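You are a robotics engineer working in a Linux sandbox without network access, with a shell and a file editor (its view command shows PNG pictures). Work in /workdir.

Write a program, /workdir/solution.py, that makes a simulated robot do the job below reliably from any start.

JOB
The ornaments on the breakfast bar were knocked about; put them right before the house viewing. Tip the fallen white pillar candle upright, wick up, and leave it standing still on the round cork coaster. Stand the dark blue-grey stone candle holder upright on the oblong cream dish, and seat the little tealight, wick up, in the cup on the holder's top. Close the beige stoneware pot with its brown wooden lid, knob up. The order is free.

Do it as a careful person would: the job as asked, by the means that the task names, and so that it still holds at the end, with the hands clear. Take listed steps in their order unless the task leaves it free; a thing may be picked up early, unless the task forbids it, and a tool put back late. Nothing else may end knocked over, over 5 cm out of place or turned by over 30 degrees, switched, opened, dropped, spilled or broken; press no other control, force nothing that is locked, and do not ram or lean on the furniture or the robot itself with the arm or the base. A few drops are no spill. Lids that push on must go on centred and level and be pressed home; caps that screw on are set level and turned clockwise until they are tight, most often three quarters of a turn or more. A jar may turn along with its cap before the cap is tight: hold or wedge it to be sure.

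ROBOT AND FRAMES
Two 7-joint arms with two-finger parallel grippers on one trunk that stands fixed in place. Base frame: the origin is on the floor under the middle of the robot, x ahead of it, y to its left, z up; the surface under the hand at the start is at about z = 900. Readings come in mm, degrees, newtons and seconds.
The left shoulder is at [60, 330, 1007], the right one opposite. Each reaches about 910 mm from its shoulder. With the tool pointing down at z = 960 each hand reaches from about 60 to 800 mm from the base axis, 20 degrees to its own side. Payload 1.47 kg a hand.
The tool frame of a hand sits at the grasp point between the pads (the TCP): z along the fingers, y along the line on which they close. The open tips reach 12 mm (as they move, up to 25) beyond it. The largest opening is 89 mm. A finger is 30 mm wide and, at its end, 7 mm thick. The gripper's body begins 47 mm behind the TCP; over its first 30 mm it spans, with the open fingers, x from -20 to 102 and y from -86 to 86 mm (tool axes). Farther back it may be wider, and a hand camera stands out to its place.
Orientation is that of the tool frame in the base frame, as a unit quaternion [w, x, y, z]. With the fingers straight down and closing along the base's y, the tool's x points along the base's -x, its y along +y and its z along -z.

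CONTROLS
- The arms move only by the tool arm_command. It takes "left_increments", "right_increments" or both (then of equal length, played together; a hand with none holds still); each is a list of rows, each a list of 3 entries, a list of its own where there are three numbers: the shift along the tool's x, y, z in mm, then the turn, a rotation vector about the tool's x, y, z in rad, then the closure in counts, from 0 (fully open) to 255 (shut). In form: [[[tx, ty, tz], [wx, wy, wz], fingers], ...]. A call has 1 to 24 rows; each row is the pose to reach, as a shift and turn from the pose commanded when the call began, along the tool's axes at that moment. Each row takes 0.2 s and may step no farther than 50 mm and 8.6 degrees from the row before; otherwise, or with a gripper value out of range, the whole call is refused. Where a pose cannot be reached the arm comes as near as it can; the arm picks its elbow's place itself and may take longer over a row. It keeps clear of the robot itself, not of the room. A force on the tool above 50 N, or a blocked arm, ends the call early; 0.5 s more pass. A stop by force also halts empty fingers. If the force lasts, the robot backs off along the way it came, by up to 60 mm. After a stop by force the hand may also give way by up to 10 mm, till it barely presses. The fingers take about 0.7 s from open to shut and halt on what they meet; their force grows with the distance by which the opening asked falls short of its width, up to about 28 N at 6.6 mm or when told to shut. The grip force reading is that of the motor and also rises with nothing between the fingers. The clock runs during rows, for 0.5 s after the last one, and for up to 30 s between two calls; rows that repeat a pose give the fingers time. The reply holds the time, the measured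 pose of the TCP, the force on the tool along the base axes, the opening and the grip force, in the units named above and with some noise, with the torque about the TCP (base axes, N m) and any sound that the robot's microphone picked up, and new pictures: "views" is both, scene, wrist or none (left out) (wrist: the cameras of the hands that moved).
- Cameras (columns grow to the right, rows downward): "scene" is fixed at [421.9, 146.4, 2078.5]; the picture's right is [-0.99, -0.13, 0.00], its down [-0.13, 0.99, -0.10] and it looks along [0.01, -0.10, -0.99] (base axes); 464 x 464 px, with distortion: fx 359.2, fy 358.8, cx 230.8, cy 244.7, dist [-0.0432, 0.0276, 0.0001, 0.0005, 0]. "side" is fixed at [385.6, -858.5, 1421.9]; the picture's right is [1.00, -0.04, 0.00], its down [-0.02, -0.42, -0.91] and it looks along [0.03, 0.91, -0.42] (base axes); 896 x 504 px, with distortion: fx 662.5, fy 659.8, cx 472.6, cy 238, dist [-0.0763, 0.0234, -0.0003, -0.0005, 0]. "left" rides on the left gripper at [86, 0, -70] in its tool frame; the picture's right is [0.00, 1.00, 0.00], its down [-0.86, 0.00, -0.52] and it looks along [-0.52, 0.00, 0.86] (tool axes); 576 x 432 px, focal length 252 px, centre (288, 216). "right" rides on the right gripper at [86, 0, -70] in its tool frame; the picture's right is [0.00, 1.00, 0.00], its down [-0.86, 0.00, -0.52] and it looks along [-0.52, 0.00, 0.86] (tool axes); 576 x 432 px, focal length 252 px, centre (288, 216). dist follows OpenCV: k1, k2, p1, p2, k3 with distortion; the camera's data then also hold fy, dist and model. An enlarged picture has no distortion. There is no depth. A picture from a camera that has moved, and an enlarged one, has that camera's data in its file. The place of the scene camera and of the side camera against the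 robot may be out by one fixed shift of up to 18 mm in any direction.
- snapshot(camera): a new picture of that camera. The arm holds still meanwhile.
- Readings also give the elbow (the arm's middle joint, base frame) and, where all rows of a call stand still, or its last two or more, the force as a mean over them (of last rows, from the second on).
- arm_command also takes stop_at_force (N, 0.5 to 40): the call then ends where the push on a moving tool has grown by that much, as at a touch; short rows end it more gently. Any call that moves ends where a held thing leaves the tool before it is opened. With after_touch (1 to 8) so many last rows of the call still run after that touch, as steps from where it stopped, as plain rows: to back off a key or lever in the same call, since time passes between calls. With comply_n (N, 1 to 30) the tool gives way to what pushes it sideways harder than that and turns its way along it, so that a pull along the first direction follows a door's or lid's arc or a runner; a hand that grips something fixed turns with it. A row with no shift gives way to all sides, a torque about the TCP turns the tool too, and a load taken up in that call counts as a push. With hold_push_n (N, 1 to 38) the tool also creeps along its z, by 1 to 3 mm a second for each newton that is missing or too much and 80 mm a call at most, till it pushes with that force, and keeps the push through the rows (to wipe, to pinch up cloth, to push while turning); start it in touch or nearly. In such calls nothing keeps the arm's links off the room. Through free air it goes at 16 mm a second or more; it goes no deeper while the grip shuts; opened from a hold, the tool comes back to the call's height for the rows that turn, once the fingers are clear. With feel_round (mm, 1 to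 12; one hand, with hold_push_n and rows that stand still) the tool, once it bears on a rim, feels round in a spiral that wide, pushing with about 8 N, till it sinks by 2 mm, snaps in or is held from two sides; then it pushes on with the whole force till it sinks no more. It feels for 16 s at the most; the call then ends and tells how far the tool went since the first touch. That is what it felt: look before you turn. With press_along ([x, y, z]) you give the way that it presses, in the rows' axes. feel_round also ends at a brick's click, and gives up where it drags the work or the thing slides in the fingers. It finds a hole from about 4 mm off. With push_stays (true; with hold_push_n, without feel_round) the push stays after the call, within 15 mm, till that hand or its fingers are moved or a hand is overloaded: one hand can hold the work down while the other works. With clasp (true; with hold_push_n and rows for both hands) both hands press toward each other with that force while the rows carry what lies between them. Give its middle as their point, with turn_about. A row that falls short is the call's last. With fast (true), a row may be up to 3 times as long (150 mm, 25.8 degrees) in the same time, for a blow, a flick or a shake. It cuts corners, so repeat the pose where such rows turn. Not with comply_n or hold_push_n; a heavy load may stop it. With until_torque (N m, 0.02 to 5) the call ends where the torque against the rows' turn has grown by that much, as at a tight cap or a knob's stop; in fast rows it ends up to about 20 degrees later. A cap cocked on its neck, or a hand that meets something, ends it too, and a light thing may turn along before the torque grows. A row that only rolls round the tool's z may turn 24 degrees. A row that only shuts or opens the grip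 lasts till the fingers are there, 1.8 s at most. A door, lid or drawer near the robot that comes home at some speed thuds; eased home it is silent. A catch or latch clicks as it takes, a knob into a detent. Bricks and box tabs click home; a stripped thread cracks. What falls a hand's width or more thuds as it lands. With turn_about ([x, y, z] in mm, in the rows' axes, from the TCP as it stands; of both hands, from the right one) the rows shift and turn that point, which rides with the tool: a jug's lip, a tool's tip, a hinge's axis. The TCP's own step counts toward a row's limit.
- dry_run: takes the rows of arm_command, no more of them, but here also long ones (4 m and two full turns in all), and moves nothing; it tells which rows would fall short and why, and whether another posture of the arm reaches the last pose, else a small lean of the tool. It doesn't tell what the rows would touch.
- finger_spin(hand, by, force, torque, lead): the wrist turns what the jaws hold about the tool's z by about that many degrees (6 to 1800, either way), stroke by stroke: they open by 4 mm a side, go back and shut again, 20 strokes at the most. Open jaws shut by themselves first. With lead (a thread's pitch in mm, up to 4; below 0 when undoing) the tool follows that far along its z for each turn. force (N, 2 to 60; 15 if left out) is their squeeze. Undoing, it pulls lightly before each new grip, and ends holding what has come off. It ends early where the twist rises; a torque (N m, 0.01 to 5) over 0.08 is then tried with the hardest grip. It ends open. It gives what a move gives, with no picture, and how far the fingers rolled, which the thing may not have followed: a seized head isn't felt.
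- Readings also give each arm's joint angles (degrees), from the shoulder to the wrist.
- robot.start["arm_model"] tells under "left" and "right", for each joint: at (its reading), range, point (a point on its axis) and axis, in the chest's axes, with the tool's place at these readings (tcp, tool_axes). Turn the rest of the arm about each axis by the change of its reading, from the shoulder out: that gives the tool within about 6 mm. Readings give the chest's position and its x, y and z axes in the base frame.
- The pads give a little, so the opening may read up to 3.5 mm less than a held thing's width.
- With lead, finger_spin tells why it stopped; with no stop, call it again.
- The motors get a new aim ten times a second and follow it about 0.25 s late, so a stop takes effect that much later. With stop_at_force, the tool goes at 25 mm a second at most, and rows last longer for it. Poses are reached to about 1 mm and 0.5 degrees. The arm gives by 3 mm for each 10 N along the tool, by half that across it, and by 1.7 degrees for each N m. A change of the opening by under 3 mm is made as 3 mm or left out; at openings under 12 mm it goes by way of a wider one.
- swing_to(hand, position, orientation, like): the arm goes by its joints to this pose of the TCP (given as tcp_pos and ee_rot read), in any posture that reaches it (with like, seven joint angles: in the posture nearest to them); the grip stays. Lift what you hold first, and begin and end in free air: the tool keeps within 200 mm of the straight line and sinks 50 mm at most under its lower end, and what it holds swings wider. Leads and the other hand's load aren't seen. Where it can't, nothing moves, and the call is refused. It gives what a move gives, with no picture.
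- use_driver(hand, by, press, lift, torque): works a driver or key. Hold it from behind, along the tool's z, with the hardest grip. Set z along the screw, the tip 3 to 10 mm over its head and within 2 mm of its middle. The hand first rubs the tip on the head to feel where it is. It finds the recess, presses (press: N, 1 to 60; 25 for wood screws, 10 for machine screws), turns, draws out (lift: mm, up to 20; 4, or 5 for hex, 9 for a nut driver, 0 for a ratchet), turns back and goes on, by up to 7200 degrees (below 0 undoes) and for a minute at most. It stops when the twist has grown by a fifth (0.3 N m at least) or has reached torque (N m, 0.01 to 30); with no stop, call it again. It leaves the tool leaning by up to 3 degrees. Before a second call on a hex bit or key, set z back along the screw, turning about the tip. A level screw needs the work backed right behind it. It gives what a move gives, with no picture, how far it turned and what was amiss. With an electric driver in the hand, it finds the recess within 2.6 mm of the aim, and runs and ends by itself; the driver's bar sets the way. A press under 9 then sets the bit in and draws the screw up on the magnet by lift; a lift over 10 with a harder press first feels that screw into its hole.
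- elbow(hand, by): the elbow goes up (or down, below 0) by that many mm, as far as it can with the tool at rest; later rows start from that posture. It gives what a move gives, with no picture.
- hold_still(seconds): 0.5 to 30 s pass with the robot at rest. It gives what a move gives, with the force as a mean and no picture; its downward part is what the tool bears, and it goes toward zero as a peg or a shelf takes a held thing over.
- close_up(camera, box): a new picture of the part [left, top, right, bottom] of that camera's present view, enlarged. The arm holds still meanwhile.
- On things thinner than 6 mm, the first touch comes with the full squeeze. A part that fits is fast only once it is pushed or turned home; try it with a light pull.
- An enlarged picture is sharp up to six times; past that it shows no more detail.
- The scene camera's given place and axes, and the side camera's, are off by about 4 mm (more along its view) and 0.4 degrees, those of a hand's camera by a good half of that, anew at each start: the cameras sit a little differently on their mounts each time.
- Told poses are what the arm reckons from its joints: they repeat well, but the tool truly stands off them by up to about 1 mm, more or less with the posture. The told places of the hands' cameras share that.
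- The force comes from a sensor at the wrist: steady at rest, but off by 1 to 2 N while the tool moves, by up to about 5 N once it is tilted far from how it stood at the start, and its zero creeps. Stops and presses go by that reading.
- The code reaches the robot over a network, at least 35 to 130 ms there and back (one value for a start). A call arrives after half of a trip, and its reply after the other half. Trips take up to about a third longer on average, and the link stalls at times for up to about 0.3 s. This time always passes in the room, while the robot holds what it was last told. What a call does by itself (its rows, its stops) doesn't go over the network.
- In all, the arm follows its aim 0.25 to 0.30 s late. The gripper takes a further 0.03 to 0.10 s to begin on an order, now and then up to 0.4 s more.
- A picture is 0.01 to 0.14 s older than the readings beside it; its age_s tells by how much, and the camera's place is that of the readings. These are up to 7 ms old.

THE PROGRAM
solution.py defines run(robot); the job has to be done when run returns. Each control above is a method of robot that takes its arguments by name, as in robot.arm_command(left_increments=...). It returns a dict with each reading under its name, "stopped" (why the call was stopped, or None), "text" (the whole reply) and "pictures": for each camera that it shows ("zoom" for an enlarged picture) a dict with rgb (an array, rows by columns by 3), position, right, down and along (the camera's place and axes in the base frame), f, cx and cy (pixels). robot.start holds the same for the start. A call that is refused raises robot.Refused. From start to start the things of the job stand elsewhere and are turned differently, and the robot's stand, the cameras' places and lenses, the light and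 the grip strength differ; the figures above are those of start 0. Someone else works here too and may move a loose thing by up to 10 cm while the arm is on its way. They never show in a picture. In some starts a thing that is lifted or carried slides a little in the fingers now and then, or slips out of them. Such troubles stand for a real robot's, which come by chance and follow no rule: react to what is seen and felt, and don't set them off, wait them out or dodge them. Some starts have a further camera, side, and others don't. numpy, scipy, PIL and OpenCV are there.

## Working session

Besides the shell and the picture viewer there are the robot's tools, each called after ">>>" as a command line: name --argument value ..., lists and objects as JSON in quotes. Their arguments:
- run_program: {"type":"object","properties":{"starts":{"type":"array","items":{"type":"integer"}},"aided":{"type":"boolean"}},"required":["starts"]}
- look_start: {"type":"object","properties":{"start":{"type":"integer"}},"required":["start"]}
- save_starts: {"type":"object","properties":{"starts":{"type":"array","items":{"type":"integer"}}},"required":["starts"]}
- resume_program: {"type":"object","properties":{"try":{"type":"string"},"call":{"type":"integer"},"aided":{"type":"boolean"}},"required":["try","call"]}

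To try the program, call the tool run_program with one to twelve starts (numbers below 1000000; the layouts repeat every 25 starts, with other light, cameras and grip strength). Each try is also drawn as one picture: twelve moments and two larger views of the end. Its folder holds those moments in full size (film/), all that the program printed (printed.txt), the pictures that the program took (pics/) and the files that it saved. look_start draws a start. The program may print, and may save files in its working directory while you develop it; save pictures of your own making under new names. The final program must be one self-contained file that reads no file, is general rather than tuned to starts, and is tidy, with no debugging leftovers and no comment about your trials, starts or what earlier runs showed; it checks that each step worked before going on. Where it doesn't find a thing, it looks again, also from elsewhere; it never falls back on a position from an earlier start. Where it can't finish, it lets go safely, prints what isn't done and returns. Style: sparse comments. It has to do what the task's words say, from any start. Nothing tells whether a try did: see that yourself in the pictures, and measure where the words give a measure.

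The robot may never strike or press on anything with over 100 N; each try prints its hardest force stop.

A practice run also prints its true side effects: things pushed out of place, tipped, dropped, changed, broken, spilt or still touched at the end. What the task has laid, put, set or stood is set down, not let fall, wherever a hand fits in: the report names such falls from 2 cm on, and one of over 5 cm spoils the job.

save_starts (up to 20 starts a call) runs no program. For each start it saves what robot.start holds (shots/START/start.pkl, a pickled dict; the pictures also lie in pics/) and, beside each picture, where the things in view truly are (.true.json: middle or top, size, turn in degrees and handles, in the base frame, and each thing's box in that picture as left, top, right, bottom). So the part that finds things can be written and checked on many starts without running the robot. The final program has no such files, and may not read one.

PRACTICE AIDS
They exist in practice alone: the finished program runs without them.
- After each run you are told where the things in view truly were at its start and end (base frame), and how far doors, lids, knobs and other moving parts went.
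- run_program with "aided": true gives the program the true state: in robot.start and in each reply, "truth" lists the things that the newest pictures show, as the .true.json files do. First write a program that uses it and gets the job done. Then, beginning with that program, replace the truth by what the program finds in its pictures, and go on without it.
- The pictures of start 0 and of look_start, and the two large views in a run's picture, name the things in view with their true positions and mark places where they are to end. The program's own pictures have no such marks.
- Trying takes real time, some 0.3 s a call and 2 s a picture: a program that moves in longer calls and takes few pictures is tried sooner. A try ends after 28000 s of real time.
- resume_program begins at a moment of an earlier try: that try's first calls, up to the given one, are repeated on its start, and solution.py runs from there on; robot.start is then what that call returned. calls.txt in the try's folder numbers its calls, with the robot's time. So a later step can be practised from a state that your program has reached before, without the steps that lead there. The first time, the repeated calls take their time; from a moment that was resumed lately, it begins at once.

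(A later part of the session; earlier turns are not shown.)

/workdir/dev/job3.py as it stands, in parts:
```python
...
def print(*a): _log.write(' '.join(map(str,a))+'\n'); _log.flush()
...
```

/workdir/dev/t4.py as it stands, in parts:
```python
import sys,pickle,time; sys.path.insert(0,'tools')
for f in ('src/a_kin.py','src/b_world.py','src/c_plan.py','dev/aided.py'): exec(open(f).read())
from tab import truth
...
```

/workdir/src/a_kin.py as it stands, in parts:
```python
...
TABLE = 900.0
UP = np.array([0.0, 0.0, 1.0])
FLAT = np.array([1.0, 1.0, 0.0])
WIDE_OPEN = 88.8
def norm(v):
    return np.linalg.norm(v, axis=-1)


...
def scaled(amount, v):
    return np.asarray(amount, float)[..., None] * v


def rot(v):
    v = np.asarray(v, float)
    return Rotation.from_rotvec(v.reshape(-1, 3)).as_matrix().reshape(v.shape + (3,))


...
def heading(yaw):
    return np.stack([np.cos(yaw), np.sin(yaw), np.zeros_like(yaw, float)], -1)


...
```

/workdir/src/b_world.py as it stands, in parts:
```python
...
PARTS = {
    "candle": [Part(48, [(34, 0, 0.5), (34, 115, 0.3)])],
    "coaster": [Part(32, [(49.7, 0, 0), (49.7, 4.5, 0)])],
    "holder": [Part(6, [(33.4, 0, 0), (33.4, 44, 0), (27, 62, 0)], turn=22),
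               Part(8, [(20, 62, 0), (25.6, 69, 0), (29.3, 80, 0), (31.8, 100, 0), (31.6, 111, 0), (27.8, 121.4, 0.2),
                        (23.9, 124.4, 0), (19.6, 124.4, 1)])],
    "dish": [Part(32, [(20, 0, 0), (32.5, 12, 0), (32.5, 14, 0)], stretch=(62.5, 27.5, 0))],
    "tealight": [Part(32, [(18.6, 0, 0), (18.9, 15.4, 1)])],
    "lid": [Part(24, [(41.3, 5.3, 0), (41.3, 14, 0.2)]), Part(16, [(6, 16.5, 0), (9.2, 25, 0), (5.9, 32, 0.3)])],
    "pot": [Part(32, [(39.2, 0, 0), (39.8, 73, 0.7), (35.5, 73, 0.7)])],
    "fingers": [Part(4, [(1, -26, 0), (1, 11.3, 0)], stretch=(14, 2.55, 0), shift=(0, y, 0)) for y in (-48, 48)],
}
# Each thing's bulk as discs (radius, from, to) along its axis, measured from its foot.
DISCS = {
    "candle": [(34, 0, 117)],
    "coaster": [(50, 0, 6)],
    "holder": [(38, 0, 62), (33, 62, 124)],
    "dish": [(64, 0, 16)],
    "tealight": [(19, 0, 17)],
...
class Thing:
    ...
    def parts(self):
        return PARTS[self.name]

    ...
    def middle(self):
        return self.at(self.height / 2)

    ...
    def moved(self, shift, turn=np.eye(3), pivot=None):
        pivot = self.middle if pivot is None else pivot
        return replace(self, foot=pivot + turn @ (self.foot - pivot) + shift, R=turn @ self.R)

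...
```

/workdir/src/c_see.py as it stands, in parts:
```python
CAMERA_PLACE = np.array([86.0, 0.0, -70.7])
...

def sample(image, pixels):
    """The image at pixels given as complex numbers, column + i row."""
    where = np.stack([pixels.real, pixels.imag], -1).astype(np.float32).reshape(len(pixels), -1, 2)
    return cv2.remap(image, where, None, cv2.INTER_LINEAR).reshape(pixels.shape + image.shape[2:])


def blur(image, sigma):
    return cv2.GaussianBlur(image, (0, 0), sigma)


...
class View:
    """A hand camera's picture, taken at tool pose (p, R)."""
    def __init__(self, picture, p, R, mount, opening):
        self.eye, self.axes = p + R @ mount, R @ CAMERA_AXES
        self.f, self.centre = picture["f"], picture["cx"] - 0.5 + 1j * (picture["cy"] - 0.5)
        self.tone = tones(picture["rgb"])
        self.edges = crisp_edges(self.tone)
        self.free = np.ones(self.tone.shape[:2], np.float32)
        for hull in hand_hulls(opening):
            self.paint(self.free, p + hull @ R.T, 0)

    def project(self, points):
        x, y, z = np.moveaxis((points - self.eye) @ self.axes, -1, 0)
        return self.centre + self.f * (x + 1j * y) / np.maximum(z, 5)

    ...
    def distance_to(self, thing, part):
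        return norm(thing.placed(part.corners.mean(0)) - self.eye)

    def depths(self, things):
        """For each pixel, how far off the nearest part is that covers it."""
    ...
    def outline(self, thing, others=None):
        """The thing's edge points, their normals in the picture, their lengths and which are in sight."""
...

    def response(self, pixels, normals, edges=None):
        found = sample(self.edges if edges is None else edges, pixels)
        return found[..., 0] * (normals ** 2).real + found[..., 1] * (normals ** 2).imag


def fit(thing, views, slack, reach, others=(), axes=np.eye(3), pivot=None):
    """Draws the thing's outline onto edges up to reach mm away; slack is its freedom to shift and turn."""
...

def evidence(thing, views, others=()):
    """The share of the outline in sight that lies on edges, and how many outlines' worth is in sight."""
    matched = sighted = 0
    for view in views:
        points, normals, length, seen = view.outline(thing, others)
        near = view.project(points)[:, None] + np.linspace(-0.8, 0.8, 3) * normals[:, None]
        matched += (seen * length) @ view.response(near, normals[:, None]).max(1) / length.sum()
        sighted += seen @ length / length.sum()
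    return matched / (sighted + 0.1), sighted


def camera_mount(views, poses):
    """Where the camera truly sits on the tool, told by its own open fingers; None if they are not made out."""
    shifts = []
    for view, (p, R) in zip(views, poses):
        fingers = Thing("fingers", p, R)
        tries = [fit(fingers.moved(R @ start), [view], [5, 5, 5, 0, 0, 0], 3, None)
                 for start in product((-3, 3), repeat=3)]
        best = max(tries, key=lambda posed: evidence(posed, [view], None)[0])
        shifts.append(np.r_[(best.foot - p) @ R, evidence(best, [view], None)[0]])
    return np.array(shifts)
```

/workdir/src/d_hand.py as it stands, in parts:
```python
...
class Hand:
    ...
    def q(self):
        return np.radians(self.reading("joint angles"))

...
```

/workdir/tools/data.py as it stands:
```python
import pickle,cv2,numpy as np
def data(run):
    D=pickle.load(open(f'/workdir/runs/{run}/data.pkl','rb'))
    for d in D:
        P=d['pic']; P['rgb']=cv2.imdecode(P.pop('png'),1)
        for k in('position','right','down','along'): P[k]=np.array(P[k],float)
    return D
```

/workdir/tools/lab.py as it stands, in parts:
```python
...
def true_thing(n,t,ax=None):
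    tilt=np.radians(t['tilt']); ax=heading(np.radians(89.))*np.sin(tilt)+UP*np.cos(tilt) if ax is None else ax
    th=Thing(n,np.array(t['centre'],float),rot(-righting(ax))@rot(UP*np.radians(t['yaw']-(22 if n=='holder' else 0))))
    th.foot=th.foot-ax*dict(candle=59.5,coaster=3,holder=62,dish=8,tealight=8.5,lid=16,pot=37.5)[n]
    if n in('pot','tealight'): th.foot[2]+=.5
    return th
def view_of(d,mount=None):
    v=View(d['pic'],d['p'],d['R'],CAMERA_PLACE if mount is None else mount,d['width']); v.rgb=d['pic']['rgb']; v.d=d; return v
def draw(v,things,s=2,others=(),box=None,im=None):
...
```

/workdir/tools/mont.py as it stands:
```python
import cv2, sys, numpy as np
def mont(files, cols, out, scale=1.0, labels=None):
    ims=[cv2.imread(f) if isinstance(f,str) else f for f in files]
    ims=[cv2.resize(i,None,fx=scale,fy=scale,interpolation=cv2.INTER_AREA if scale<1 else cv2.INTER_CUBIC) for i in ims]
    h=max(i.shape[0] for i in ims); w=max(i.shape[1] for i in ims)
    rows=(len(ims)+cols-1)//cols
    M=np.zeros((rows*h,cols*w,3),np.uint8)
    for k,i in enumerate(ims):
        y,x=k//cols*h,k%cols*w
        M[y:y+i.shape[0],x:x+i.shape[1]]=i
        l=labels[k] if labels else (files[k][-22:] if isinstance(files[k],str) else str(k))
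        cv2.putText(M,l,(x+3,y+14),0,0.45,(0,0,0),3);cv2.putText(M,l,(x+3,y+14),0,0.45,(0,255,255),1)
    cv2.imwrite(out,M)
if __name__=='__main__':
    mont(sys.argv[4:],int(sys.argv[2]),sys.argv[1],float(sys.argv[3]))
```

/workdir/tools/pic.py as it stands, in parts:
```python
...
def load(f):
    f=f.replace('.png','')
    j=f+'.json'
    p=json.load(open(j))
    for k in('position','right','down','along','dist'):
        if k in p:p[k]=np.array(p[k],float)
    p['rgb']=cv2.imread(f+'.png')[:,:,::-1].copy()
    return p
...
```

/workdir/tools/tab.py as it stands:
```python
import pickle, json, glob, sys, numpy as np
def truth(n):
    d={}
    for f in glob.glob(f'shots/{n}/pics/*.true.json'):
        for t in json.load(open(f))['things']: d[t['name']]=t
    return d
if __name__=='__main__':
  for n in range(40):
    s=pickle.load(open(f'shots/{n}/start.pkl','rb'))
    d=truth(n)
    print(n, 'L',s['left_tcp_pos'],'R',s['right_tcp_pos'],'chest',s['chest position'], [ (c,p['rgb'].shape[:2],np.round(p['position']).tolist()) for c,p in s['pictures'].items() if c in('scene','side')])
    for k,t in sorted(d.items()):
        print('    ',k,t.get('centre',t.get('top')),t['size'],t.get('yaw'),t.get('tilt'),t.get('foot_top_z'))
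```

```bash
cd /workdir && cat > dev/t7.py <<'EOF'
exec(open('/workdir/tools/lab.py').read())
from tab import truth
NAMES={'pillar candle':'candle','coaster':'coaster','stone candle holder':'holder','butter dish':'dish','tealight':'tealight','wooden lid':'lid','stoneware pot':'pot'}
def start_views(n):
    s=pickle.load(open(f'/workdir/shots/{n}/start.pkl','rb')); T={NAMES[k]:t for k,t in truth(n).items() if k in NAMES}
    return [dict(tag='start',side=side,p=np.array(s[side+'_tcp_pos']),R=Rotation.from_quat(np.roll(s[side+'_ee_rot'],-1)).as_matrix(),width=88.8,held=None,pic=s['pictures'][side],truth=T) for side in('left','right')]
def tabletone(v):
    X=np.stack(np.meshgrid(np.arange(280,800,8.),np.arange(-500,560,8.),[900.]),-1).reshape(-1,3); px=v.project(X); ok=sample(v.free,px)>.99
    return np.median(sample(v.tone,px[ok]),0)
rows={}; tt=[]
def add(d,ref=None,grp='far'):
    v=view_of(d); T={n:true_thing(n,t) for n,t in d['truth'].items()}; dep=v.depths(list(T.values())); tb=tabletone(v) if ref is None else ref
    for n,th in T.items():
        m=np.zeros(dep.shape,bool)
        for p in th.parts[:1 if n=='lid' else 2]: m|=np.abs(dep-v.distance_to(th,p))<.01
        m=cv2.erode(m.astype('uint8'),np.ones((5,5)))>0
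        if m.sum()>40 and n!=d['held'] and (d['truth'][n]['tilt'] in(0,90)):
            hp=v.tone[...,0]-blur(v.tone[...,0],2.5)
            rows.setdefault((n,grp),[]).append(np.r_[np.median(v.tone[m],0)-tb,np.median(np.abs(hp[m]))*10])
    return tb
if __name__=='__main__':
  for n in range(40):
    for d in start_views(n): tt.append(add(d))
  print('table',np.percentile(tt,[0,5,50,95,100],axis=0).T)
  for r in '010_start10 010_start0 010_start3 010_start11'.split():
    D=data(r); ref={s:np.mean([tabletone(view_of(d)) for d in D if d['tag']=='survey' and d['side']==s],0) for s in('left','right')}
    print(r,[ (tabletone(view_of(d))-ref['left'])[0].round(2) for d in D if d['side']=='left'])
    for d in D:
        if not d['held'] in('candle','holder'): add(d,ref[d['side']],'near')
  for k in sorted(rows):
    print(k,len(rows[k]),' | '.join(str(c) for c in np.percentile(rows[k],[0,5,50,95,100],axis=0).T))
EOF
export OMP_NUM_THREADS=1; python3 dev/t7.py | sed 's/np.float32//g'
```

```text
table [[4.56 4.63 4.76 4.89 4.98]
 [0.04 0.06 0.1  0.14 0.16]
 [0.23 0.26 0.28 0.31 0.32]]
010_start10 [(0.0), (-0.0), (0.05), (0.05), (0.05), (0.08), (0.11), (-0.09), (0.02), (-0.02), (0.02), (-0.03), (-0.15), (0.0), (-0.08), (0.04), (0.02), (0.04), (-0.04), (-0.05), (-0.19), (-0.05), (0.03), (0.01)]
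010_start0 [(-0.03), (0.03), (0.01), (0.05), (0.02), (0.03), (0.07), (0.08), (0.04), (0.18), (0.0), (-0.02), (-0.03), (0.04), (-0.04), (-0.16), (-0.12), (-0.07), (0.12), (-0.03), (-0.04), (0.06), (0.1), (0.08), (0.1), (0.13), (-0.05), (0.04)]
010_start3 [(0.01), (-0.01), (-0.01), (0.03), (0.18), (0.02), (0.09), (0.05), (0.09), (0.02), (0.09), (0.01), (-0.03), (0.02), (0.03), (0.08), (-0.03), (0.0), (-0.02), (0.01), (-0.13), (0.08), (0.05), (-0.05), (0.0), (-0.05), (-0.03), (0.02)]
010_start11 [(0.0), (-0.0), (0.05), (0.07), (0.09), (0.03), (0.04), (0.09), (0.16), (0.02), (0.04), (0.06), (-0.03), (-0.04), (0.06), (0.01), (0.07), (-0.0), (-0.03), (0.1), (-0.03), (0.07), (0.11), (0.02), (0.13), (0.08), (0.05), (0.07), (0.04), (-0.03), (0.04)]
('candle', 'far') 72 [0.03 0.18 0.56 0.62 0.64] | [-0.14 -0.14 -0.12 -0.04 -0.03] | [-0.28 -0.27 -0.26 -0.14 -0.13] | [0.06 0.07 0.14 0.49 0.65]
('candle', 'near') 57 [0.08 0.21 0.46 0.64 0.66] | [-0.14 -0.14 -0.11 -0.04 -0.01] | [-0.27 -0.27 -0.23 -0.13 -0.11] | [0.03 0.03 0.09 0.14 0.18]
('coaster', 'far') 69 [0.28 0.31 0.35 0.4  0.41] | [-0.02 -0.01  0.    0.02  0.03] | [0.   0.01 0.03 0.04 0.04] | [0.25 0.3  0.55 0.98 1.24]
('coaster', 'near') 70 [-0.33 -0.15  0.15  0.36  0.39] | [-0.05  0.01  0.05  0.09  0.11] | [-0.13  0.01  0.05  0.09  0.12] | [0.09 0.4  0.6  1.16 1.52]
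('dish', 'far') 80 [0.35 0.38 0.55 0.63 0.66] | [-0.14 -0.13 -0.11 -0.08 -0.07] | [-0.22 -0.21 -0.17 -0.1  -0.09] | [0.03 0.03 0.06 0.11 0.45]
('dish', 'near') 89 [-0.06  0.31  0.51  0.62  0.7 ] | [-0.14 -0.14 -0.11 -0.07 -0.03] | [-0.22 -0.2  -0.17 -0.09 -0.06] | [0.03 0.03 0.07 0.19 1.8 ]
('holder', 'far') 75 [-0.42 -0.4  -0.31 -0.25 -0.22] | [-0.15 -0.14 -0.11 -0.1  -0.09] | [-0.34 -0.34 -0.32 -0.31 -0.29] | [0.35 0.38 0.5  0.65 0.72]
('holder', 'near') 69 [-0.53 -0.48 -0.28 -0.11 -0.09] | [-0.15 -0.15 -0.11 -0.07 -0.05] | [-0.33 -0.32 -0.3  -0.24 -0.23] | [0.12 0.18 0.37 0.63 0.91]
('lid', 'far') 80 [-0.35 -0.33 -0.12  0.11  0.17] | [0.03 0.04 0.14 0.21 0.22] | [-0.12 -0.11 -0.03  0.07  0.09] | [0.13 0.16 0.24 0.4  1.21]
('lid', 'near') 46 [-0.5  -0.36 -0.13  0.04  0.05] | [0.07 0.09 0.2  0.21 0.22] | [-0.08 -0.07  0.03  0.1   0.1 ] | [0.07 0.07 0.17 0.32 0.59]
('pot', 'far') 66 [-0.54 -0.37 -0.2  -0.11 -0.08] | [0.   0.02 0.08 0.09 0.09] | [-0.07  0.01  0.08  0.11  0.12] | [0.1  0.11 0.21 0.34 0.4 ]
('pot', 'near') 53 [-0.52 -0.47 -0.13  0.08  0.23] | [-0.17 -0.03  0.07  0.09  0.12] | [-0.21 -0.03  0.09  0.11  0.13] | [0.06 0.07 0.18 0.47 0.77]
('tealight', 'far') 53 [-0.23  0.14  0.62  0.69  0.72] | [-0.16 -0.15 -0.13 -0.08 -0.02] | [-0.27 -0.27 -0.25 -0.15  0.03] | [0.22 0.26 0.81 1.62 3.11]
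('tealight', 'near') 65 [-0.25 -0.15  0.58  0.68  0.7 ] | [-0.16 -0.16 -0.13 -0.04  0.03] | [-0.27 -0.27 -0.25 -0.01  0.01] | [0.05 0.08 0.16 1.24 1.65]
```

```bash
cd /workdir && python3 - <<'EOF'
s=open('src/b_world.py').read()
a=s.index('    "fingers": [Part'); b=s.index("}\n# Each thing's bulk")
s=s[:a]+s[b:]
s=s.replace("[(33.4, 0, 0), (33.4, 44, 0), (27, 62, 0)]","[(33.1, 0, 0), (33.1, 44, 0), (27, 62, 0)]")
s=s.replace("(25.6, 69, 0), (29.3, 80, 0), (31.8, 100, 0), (31.6, 111, 0), (27.8, 121.4, 0.2)","(25.9, 69, 0), (29.4, 80, 0), (31.9, 100, 0), (31.5, 111, 0), (27.8, 121, 0.2)").replace("(23.9, 124.4, 0), (19.6, 124.4, 1)","(23.9, 124, 0), (19.6, 124, 1)")
s=s.replace("(34, 115, 0.3)","(34, 114.5, 0.3)").replace("(49.7, 4.5, 0)","(49.7, 4, 0)").replace("(18.6, 0, 0), (18.9, 15.4, 1)","(18.5, 0, 0), (18.9, 15.3, 1)")
open('src/b_world.py','w').write(s)
s=open('src/c_see.py').read()
s=s[:s.index('def camera_mount')]
s=s.replace('''

def sample(''','''# The outline of an open finger as its camera sees it, in tool axes.
FINGER_OUTLINE = np.array([(15.4, 51.6, -4), (15.4, 51.6, 11.1), (15.4, 46.1, 11.1), (14.4, 44.4, 11.5),
                           (-14.4, 44.4, 11.5), (-14.4, 44.4, -16)])
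# Least and greatest tones of each thing, against those of the bar.
TONES = {
    "candle": [(0.1, -0.15, -0.29), (0.8, -0.04, -0.13)],
    "coaster": [(-0.2, -0.02, 0.0), (0.45, 0.11, 0.13)],
    "holder": [(-0.6, -0.15, -0.35), (-0.1, -0.06, -0.23)],
    "dish": [(0.25, -0.14, -0.22), (0.75, -0.06, -0.08)],
    "tealight": [(0.1, -0.16, -0.29), (0.8, -0.04, -0.12)],
    "lid": [(-0.5, 0.06, -0.12), (0.2, 0.24, 0.11)],
    "pot": [(-0.55, -0.03, -0.05), (0.25, 0.12, 0.14)],
}
WORK_AREA = np.array([(220.0, -560.0), (860.0, 640.0)])


def sample(''',1)
s=s.replace('''        self.free = np.ones(''','''        self.bar_tone, self.cache = None, {}
        self.free = np.ones(''')
s=s.replace('''    def response(self, pixels, normals, edges=None):
        found = sample(self.edges if edges is None else edges, pixels)
        return found[..., 0] * (normals ** 2).real + found[..., 1] * (normals ** 2).imag
''','''    def response(self, pixels, normals, spread=0):
        """How well edges run through the pixels, give or take spread pixels."""
        spread = round(2 * spread) / 2
        if spread not in self.cache:
            self.cache[spread] = blur(self.edges, spread) * np.hypot(1, 1.2 * spread) if spread else self.edges
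        found = sample(self.cache[spread], pixels)
        return found[..., 0] * (normals ** 2).real + found[..., 1] * (normals ** 2).imag

    def likeness(self, name, points):
        """How well the colour seen at the points suits the named thing."""
        if name not in self.cache:
            tone = blur(self.tone, 1.5) - self.bar_tone
            excess = (tone - np.clip(tone, *TONES[name])) / (0.15, 0.045, 0.06)
            self.cache[name] = (np.exp(-(excess ** 2).sum(-1)) * self.free).astype(np.float32)
        return sample(self.cache[name], self.project(points))

    def shows(self, points):
        return sample(self.free, self.project(points))
''')
a=s.index('def evidence(')
s=s[:a]+'''def rating(thing, views, others=()):
    """From 0 to 1, how well the pictures bear out the thing's outline and colour."""
    matched = coloured = sighted = 0
    for view in views:
        points, normals, length, seen = view.outline(thing, others)
        share = seen * length / length.sum()
        near = view.project(points)[:, None] + np.linspace(-0.8, 0.8, 3) * normals[:, None]
        matched += share @ view.response(near, normals[:, None]).max(1)
        coloured += share @ view.likeness(thing.name, points + 0.25 * (thing.middle - points))
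        sighted += share.sum()
    return matched / (sighted + 0.1) * min(1, 1.6 * coloured / (sighted + 1e-9))


def grid(low, high, step):
    xs, ys = (np.arange(a, b, step) for a, b in zip(low, high))
    return np.stack(np.meshgrid(xs, ys, [0.0], indexing="ij"), -1)[:, :, 0]


def rests(name):
    """The ways in which the named thing may stand or lie over the origin."""
    def posed(height, yaw, lean=0):
        thing = Thing(name, np.zeros(3), rot(UP * np.radians(yaw)) @ rot([0, np.radians(lean), 0]))
        return thing.moved(UP * (TABLE + height) - (thing.middle if lean else 0))

    yaws = {"dish": range(0, 180, 9), "holder": range(0, 180, 15)}.get(name, [0])
    poses = [posed(0, yaw) for yaw in yaws]
    if name == "candle":
        poses += [posed(34, yaw, 90) for yaw in range(0, 180, 12)] + [posed(47, yaw, 78) for yaw in range(0, 360, 12)]
    if name == "holder":
        poses += [posed(33, yaw, 90) for yaw in range(0, 360, 12)]
    return poses


def scan(pose, views, places, step):
    """A rough rating of the pose shifted to each of the places."""
    matched, coloured, sighted = np.zeros((3, len(places)))
    tiles = np.round(places / 140) @ [1, 100, 0]
    for tile, view in product(np.unique(tiles), views):
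        inside = tiles == tile
        thing = pose.moved(places[inside].mean(0))
        points, normals, length, _ = (column[::2] for column in view.outline(thing))
        shifts, share = (places[inside] - places[inside].mean(0))[:, None], length / length.sum()
        pixels = view.project(points + shifts)
        seen = sample(view.free, pixels)
        spread = min(0.45 * step * view.f / norm(thing.middle - view.eye), 5)
        matched[inside] += (seen * np.minimum(view.response(pixels, normals, spread), 0.8)) @ share
        coloured[inside] += view.likeness(pose.name, points + 0.25 * (thing.middle - points) + shifts) @ share
        sighted[inside] += seen @ share
    return matched / (sighted + 0.3) * np.minimum(1, 1.6 * coloured / (sighted + 1e-9))


def settle(thing, views, others, reach=8):
    """Fits a thing that rests where it is thought to be."""
    if not thing.upright:
        return fit(thing, views, [10, 10, 5, 0.1, 0.1, 0.15], reach, others)
    if thing.name not in ("dish", "holder"):
        return fit(thing, views, [10, 10, 0.3, 0, 0, 0], reach, others)
    return fit(thing, views, [10, 10, 0.3, 0, 0, 0.15], reach, others)


def search(name, views, others, area=WORK_AREA):
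    """The best rating and pose for the named thing within the area."""
    step = 4 if name == "tealight" else 6
    places = grid(*area, step).reshape(-1, 3)
    hits, suited = [], {}
    for pose in rests(name):
        level = round(pose.middle[2])
        if level not in suited:
            probes = places[:, None] + UP * level + 0.4 * DISCS[name][0][0] * heading(np.arange(6) * np.pi / 3)
            colour = sum(view.likeness(name, probes) for view in views).sum(1)
            suited[level] = places[colour > (0.1 if name == "pot" else 0.35) * sum(view.shows(probes) for view in views).sum(1) + 0.5]
        marks = scan(pose, views, suited[level], step)
        hits += [(marks[i], pose.moved(suited[level][i])) for i in np.argsort(-marks)[:40]]
    tries = []
    for _, hit in sorted(hits, key=lambda pair: -pair[0]):
        if len(tries) < 6 and all(norm(hit.middle - other.middle) + 60 * norm(hit.R - other.R).max() > 14 for other in tries):
            tries.append(hit)
    fits = [settle(thing, views, others) for thing in tries]
    return sorted(((rating(thing, views, others), thing) for thing in fits), key=lambda pair: -pair[0])


def camera_mount(pictures):
    """Where a camera truly sits on its tool, told by the open fingers in its pictures, and how surely."""
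    corners = np.stack([FINGER_OUTLINE, FINGER_OUTLINE * (1, -1, 1)])
    spans = np.repeat(np.diff(corners, axis=1), 10, 1)
    points = np.repeat(corners[:, :-1], 10, 1) + scaled(np.tile(np.linspace(0.1, 0.9, 10), 5), spans)
    points, spans = points.reshape(-1, 3), spans.reshape(-1, 3)
    views = [View(picture, np.zeros(3), np.eye(3), CAMERA_PLACE, WIDE_OPEN) for picture in pictures]
    run = views[0].project(points + spans) - views[0].project(points)
    normals, share = 1j * run / np.abs(run), np.sqrt(np.abs(run)) / np.sqrt(np.abs(run)).sum()
    best = np.zeros(3)
    for step, count, spread in ((1.2, 10, 1.5), (0.4, 5, 1), (0.12, 5, 0)):
        shifts = best + step * np.array(list(product(range(-count, count + 1), repeat=3)))
        pixels = views[0].project(points - shifts[:, None])
        marks = np.mean([view.response(pixels, normals, spread) @ share for view in views], 0)
        best = shifts[marks.argmax()]
    return CAMERA_PLACE + best, marks.max()
'''
open('src/c_see.py','w').write(s)
s=open('tools/lab.py').read()
s+='''
from tab import truth
NAMES={'pillar candle':'candle','coaster':'coaster','stone candle holder':'holder','butter dish':'dish','tealight':'tealight','wooden lid':'lid','stoneware pot':'pot'}
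def start_views(n):
    s=pickle.load(open(f'/workdir/shots/{n}/start.pkl','rb')); T={NAMES[k]:t for k,t in truth(n).items() if k in NAMES}
    return [dict(tag='start',side=side,p=np.array(s[side+'_tcp_pos']),R=Rotation.from_quat(np.roll(s[side+'_ee_rot'],-1)).as_matrix(),width=88.8,held=None,pic=s['pictures'][side],truth=T) for side in('left','right')]
def tabletone(v):
    px=v.project(grid(*WORK_AREA,8).reshape(-1,3)+UP*TABLE); ok=sample(v.free,px)>.99
    return np.median(sample(v.tone,px[ok]),0)
def prepared(D,tag='survey'):
    out={}
    for side in('left','right'):
        S=[d for d in D if d['tag']==tag and d['side']==side]; m=camera_mount([d['pic'] for d in S])[0]
        out[side]=(m,np.mean([tabletone(view_of(d,m)) for d in S],0))
    V=[]
    for d in D:
        v=view_of(d,out[d['side']][0]); v.bar_tone=out[d['side']][1]; V.append(v)
    return V
'''
open('tools/lab.py','w').write(s)
EOF
cat > dev/t6.py <<'EOF'
exec(open('/workdir/tools/lab.py').read())
G,M=pickle.load(open('dev/ba.pkl','rb'))
for r in '010_start10 010_start0 010_start3 010_start11'.split():
    D=data(r)
    for side in('left','right'):
        S=[d for d in D if d['tag']=='survey' and d['side']==side]
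        t=time.time(); m,q=camera_mount([d['pic'] for d in S]); m=m-CAMERA_PLACE
        b=M[(r.split('_')[1],side)]
        eq=-(rot(-b[3:])@(-CAMERA_PLACE-b[:3])+CAMERA_PLACE)
        print(r,side,'true',b[:3],'err',(m-b[:3]).round(1),'err vs eq',(m-eq).round(1),q.round(2),round(time.time()-t,1))
o=[(*(lambda a:(*(a[0]-CAMERA_PLACE),a[1]))(camera_mount([d['pic']])),) for n in range(40) for d in start_views(n)]
print(np.percentile(o,[0,5,50,95,100],axis=0))
EOF
cat > dev/t8.py <<'EOF'
exec(open('/workdir/tools/lab.py').read())
for a in sys.argv[1:]:
    V=prepared(start_views(int(a)),'start') if a.isdigit() else prepared([d for d in data(a) if d['tag']=='survey'])
    out=[]; t0=time.time()
    for n in PARTS:
        res=search(n,V,[]); t=V[0].d['truth'].get(n)
        if not res or t is None: out.append(f'{n[:3]} NONE' if t else f'{n[:3]} ?'); continue
        m,th=res[0]; e=th.middle-true_thing(n,t).middle
        sec=[r for r,o in res if norm(o.middle-th.middle)>15]
        out.append(f"{n[:3]} {m:.2f}/{sec[0] if sec else 0:.2f} {norm(e*FLAT):.0f}{'!!' if norm(e)>8 else ''}")
    print(a,' | '.join(out),f'{time.time()-t0:.0f}s',flush=True)
EOF
export OMP_NUM_THREADS=1; python3 dev/t6.py; (python3 dev/t8.py 010_start{0,3,10,11} $(seq 0 9) > dev/o1.txt & python3 dev/t8.py $(seq 10 24) > dev/o2.txt; wait); cat dev/o1.txt dev/o2.txt
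```

```text
010_start10 left true [0.96 1.24 1.27] err [-0.2 -0.4  0.1] err vs eq [-0.2 -0.1  0. ] 0.69 0.2
010_start10 right true [2.49 2.27 0.54] err [ 1.1 -0.3 -0.5] err vs eq [ 1.  -0.  -0.7] 0.71 0.2
010_start0 left true [-5.19 -1.38  4.98] err [ 0.4  0.3 -0.3] err vs eq [ 0.1 -0.1 -0.7] 0.65 0.2
010_start0 right true [-1.09 -1.05 -3.42] err [ 0.  -0.3  0.5] err vs eq [ 0.1 -0.1  0.6] 0.74 0.2
010_start3 left true [ 1.64 -1.65 -1.73] err [-0.7  1.   0.4] err vs eq [-0.4  0.2  0.7] 0.7 0.2
010_start3 right true [ 1.63  0.64 -1.44] err [-0.3  0.7  0.2] err vs eq [-0.1  0.1  0.5] 0.7 0.2
010_start11 left true [0.35 0.31 2.3 ] err [-0.1  0.5  0.3] err vs eq [-0.1  0.3  0.2] 0.68 0.2
010_start11 right true [ 1.96  0.1  -2.73] err [-0.2 -0.2  0.5] err vs eq [-0.1 -0.1  0.7] 0.69 0.2
[[-4.8  -3.32 -4.92  0.59]
 [-3.37 -2.13 -2.43  0.64]
 [-0.28 -0.14  1.4   0.68]
 [ 2.33  2.8   4.81  0.73]
 [ 4.    3.08  9.2   0.74]]Traceback (most recent call last):
  File "/workdir/dev/t8.py", line 6, in <module>
    res=search(n,V,[]); t=V[0].d['truth'].get(n)
  File "<string>", line 486, in search
  File "<string>", line 486, in <genexpr>
  File "<string>", line 384, in likeness
  File "<string>", line 286, in sample
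cv2.error: OpenCV(4.12.0) /io/opencv/modules/imgproc/src/imgwarp.cpp:1713: error: (-215:Assertion failed) dst.cols < SHRT_MAX && dst.rows < SHRT_MAX && src.cols < SHRT_MAX && src.rows < SHRT_MAX in function 'remap'

Traceback (most recent call last):
  File "/workdir/dev/t8.py", line 6, in <module>
    res=search(n,V,[]); t=V[0].d['truth'].get(n)
  File "<string>", line 486, in search
  File "<string>", line 486, in <genexpr>
  File "<string>", line 384, in likeness
  File "<string>", line 286, in sample
cv2.error: OpenCV(4.12.0) /io/opencv/modules/imgproc/src/imgwarp.cpp:1713: error: (-215:Assertion failed) dst.cols < SHRT_MAX && dst.rows < SHRT_MAX && src.cols < SHRT_MAX && src.rows < SHRT_MAX in function 'remap'
```

```bash
cd /workdir && python3 - <<'EOF'
s=open('src/c_see.py').read()
a=s.index('    where = np.stack([pixels.real'); b=s.index('def blur(')
s=s[:a]+'''    where = np.zeros((pixels.size // 256 + 1, 256), np.complex64)
    where.flat[:pixels.size] = pixels.ravel()
    found = cv2.remap(image, where[..., None].view(np.float32), None, cv2.INTER_LINEAR)
    return found.reshape(where.size, -1)[:pixels.size].reshape(pixels.shape + image.shape[2:])


'''+s[b:]
s=s.replace("where.flat[:pixels.size] = pixels.ravel()","where.ravel()[:pixels.size] = pixels.ravel()")
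open('src/c_see.py','w').write(s)
EOF
export OMP_NUM_THREADS=1; (python3 dev/t8.py 010_start{0,3,10,11} $(seq 0 9) > dev/o1.txt & python3 dev/t8.py $(seq 10 24) > dev/o2.txt; wait); cat dev/o1.txt dev/o2.txt
```

```text
010_start0 can 0.65/0.42 1 | coa 0.55/0.32 2 | hol 0.48/0.00 1 | dis 0.74/0.37 1 | tea 0.49/0.24 2 | lid 0.43/0.23 1 | pot 0.53/0.22 4 10s
010_start3 can 0.65/0.38 1 | coa 0.62/0.23 0 | hol 0.51/0.00 3 | dis 0.62/0.35 1 | tea 0.63/0.23 1 | lid 0.45/0.25 2 | pot 0.42/0.17 1 11s
010_start10 can 0.72/0.00 3 | coa 0.59/0.21 2 | hol 0.51/0.00 2 | dis 0.78/0.39 2 | tea 0.55/0.20 2 | lid 0.45/0.26 2 | pot 0.54/0.21 1 11s
010_start11 can 0.69/0.47 2 | coa 0.57/0.18 2 | hol 0.50/0.00 4 | dis 0.77/0.38 1 | tea 0.22/0.21 2 | lid 0.47/0.27 1 | pot 0.57/0.19 1 10s
0 can 0.63/0.50 1 | coa 0.51/0.21 1 | hol 0.44/0.00 2 | dis 0.74/0.38 0 | tea 0.39/0.20 2 | lid 0.44/0.40 1 | pot 0.48/0.24 4 6s
1 can 0.65/0.00 2 | coa 0.65/0.19 2 | hol 0.51/0.00 3 | dis 0.77/0.40 1 | tea 0.57/0.25 1 | lid 0.48/0.22 2 | pot 0.38/0.23 1 6s
2 can 0.63/0.00 3 | coa 0.54/0.26 6 | hol 0.48/0.00 3 | dis 0.76/0.37 2 | tea 0.54/0.23 3 | lid 0.42/0.23 5 | pot 0.47/0.17 2 6s
3 can 0.62/0.33 1 | coa 0.62/0.28 2 | hol 0.44/0.00 5 | dis 0.65/0.37 1 | tea 0.59/0.23 1 | lid 0.48/0.42 686!! | pot 0.55/0.21 2 6s
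4 can 0.65/0.38 1 | coa 0.55/0.39 2 | hol 0.47/0.00 1 | dis 0.74/0.43 1 | tea 0.68/0.24 1 | lid 0.49/0.31 1 | pot 0.49/0.24 1 6s
5 can 0.73/0.00 3 | coa 0.56/0.24 3 | hol 0.51/0.00 3 | dis 0.76/0.38 2 | tea 0.57/0.26 0 | lid 0.46/0.25 4 | pot 0.48/0.27 1 6s
6 can 0.51/0.47 1 | coa 0.50/0.29 1 | hol 0.45/0.00 2 | dis 0.75/0.39 0 | tea 0.45/0.23 3 | lid 0.47/0.39 1 | pot 0.45/0.19 1 5s
7 can 0.65/0.00 3 | coa 0.59/0.23 4 | hol 0.42/0.27 3 | dis 0.67/0.38 1 | tea 0.48/0.27 2 | lid 0.41/0.25 3 | pot 0.50/0.26 2 6s
8 can 0.71/0.00 2 | coa 0.49/0.23 2 | hol 0.48/0.00 3 | dis 0.74/0.45 1 | tea 0.55/0.28 2 | lid 0.46/0.25 1 | pot 0.45/0.23 0 6s
9 can 0.72/0.00 1 | coa 0.57/0.22 2 | hol 0.52/0.00 1 | dis 0.76/0.40 0 | tea 0.48/0.29 0 | lid 0.48/0.43 1 | pot 0.54/0.30 1 6s
10 can 0.70/0.48 4 | coa 0.56/0.23 6 | hol 0.46/0.00 5 | dis 0.78/0.39 2 | tea 0.52/0.26 3 | lid 0.45/0.38 3 | pot 0.53/0.19 3 6s
11 can 0.68/0.56 3 | coa 0.62/0.19 4 | hol 0.52/0.00 6 | dis 0.76/0.42 1 | tea 0.24/0.23 51!! | lid 0.49/0.35 1 | pot 0.51/0.25 1 6s
12 can 0.71/0.30 1 | coa 0.60/0.30 1 | hol 0.48/0.00 1 | dis 0.76/0.40 0 | tea 0.45/0.25 3 | lid 0.45/0.26 0 | pot 0.47/0.27 1 6s
13 can 0.64/0.47 1 | coa 0.56/0.22 1 | hol 0.50/0.00 2 | dis 0.74/0.31 1 | tea 0.25/0.22 645!! | lid 0.51/0.43 2 | pot 0.48/0.26 1 6s
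14 can 0.67/0.00 2 | coa 0.52/0.21 5 | hol 0.46/0.00 2 | dis 0.74/0.43 2 | tea 0.50/0.31 1 | lid 0.45/0.20 2 | pot 0.51/0.24 1 6s
15 can 0.68/0.00 2 | coa 0.44/0.23 2 | hol 0.47/0.00 1 | dis 0.73/0.44 1 | tea 0.53/0.27 2 | lid 0.49/0.45 1 | pot 0.50/0.26 2 6s
16 can 0.51/0.37 3 | coa 0.51/0.20 1 | hol 0.41/0.00 3 | dis 0.54/0.38 0 | tea 0.44/0.31 1 | lid 0.48/0.36 2 | pot 0.50/0.25 0 5s
17 can 0.60/0.41 2 | coa 0.59/0.26 5 | hol 0.48/0.00 6 | dis 0.53/0.44 1 | tea 0.55/0.23 1 | lid 0.43/0.23 3 | pot 0.58/0.24 1 6s
18 can 0.67/0.49 0 | coa 0.57/0.23 4 | hol 0.44/0.00 2 | dis 0.74/0.37 2 | tea 0.53/0.25 1 | lid 0.54/0.32 1 | pot 0.46/0.27 2 6s
19 can 0.68/0.39 1 | coa 0.56/0.25 1 | hol 0.51/0.00 1 | dis 0.76/0.34 1 | tea 0.53/0.26 3 | lid 0.45/0.28 1 | pot 0.50/0.23 2 6s
20 can 0.65/0.00 2 | coa 0.40/0.25 3 | hol 0.46/0.00 2 | dis 0.68/0.31 1 | tea 0.50/0.26 3 | lid 0.49/0.41 608!! | pot 0.55/0.23 3 7s
21 can 0.69/0.57 0 | coa 0.57/0.30 1 | hol 0.46/0.00 3 | dis 0.75/0.40 1 | tea 0.48/0.24 2 | lid 0.54/0.45 1 | pot 0.47/0.21 1 6s
22 can 0.65/0.00 3 | coa 0.46/0.30 4 | hol 0.47/0.00 4 | dis 0.74/0.36 0 | tea 0.27/0.24 2 | lid 0.49/0.32 2 | pot 0.48/0.19 1 7s
23 can 0.67/0.52 0 | coa 0.56/0.22 4 | hol 0.48/0.00 2 | dis 0.71/0.44 1 | tea 0.56/0.26 1 | lid 0.52/0.21 0 | pot 0.28/0.28 770!! 6s
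24 can 0.61/0.46 3 | coa 0.59/0.21 5 | hol 0.45/0.00 3 | dis 0.75/0.38 2 | tea 0.24/0.24 613!! | lid 0.43/0.28 3 | pot 0.54/0.27 1 6s
```

```bash
cd /workdir && cat > dev/t9.py <<'EOF'
exec(open('/workdir/tools/lab.py').read())
ims=[];lab=[]
for a,n in [x.split(':') for x in sys.argv[1:]]:
    V=prepared(start_views(int(a)),'start') if a.isdigit() else prepared([d for d in data(a) if d['tag']=='survey'])
    res=search(n,V,[]); t=true_thing(n,V[0].d['truth'][n])
    r,th=[(r,o) for r,o in res if norm(o.middle-t.middle)>15][0]
    print(a,n,r,th.middle,th.axis,t.middle)
    for v in V[:2]:
        z=v.project(th.middle); u=int(np.clip(z.real,70,506)); w=int(np.clip(z.imag,60,372))
        ims.append(draw(v,[th],box=(u-70,w-60,u+70,w+60))); lab.append(f'{a} {n} {r:.2f}')
mont(ims,6,'dev/m1.png',1,lab)
EOF
export OMP_NUM_THREADS=1; python3 dev/t9.py 3:lid 20:lid 15:lid 0:lid 21:candle 11:candle 6:candle 17:dish 4:coaster
```

```text
3 lid 0.47746681455044804 [288.25 499.25 916.03] [0. 0. 1.] [ 550. -135.  916.]
20 lid 0.4897493844617119 [426.22 410.   916.07] [0. 0. 1.] [ 550. -185.  916.]
15 lid 0.4506214674625635 [483.91 481.69 915.96] [0. 0. 1.] [600. -85. 916.]
0 lid 0.40125435365473555 [476.34 518.77 915.98] [0. 0. 1.] [550. -85. 916.]Traceback (most recent call last):
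  File "/workdir/dev/t9.py", line 6, in <module>
    r,th=[(r,o) for r,o in res if norm(o.middle-t.middle)>15][0]
         ~~~~~~~~~~~~~~~~~~~~~~~~~~~~~~~~~~~~~~~~~~~~~~~~~~~~^^^
IndexError: list index out of range
```

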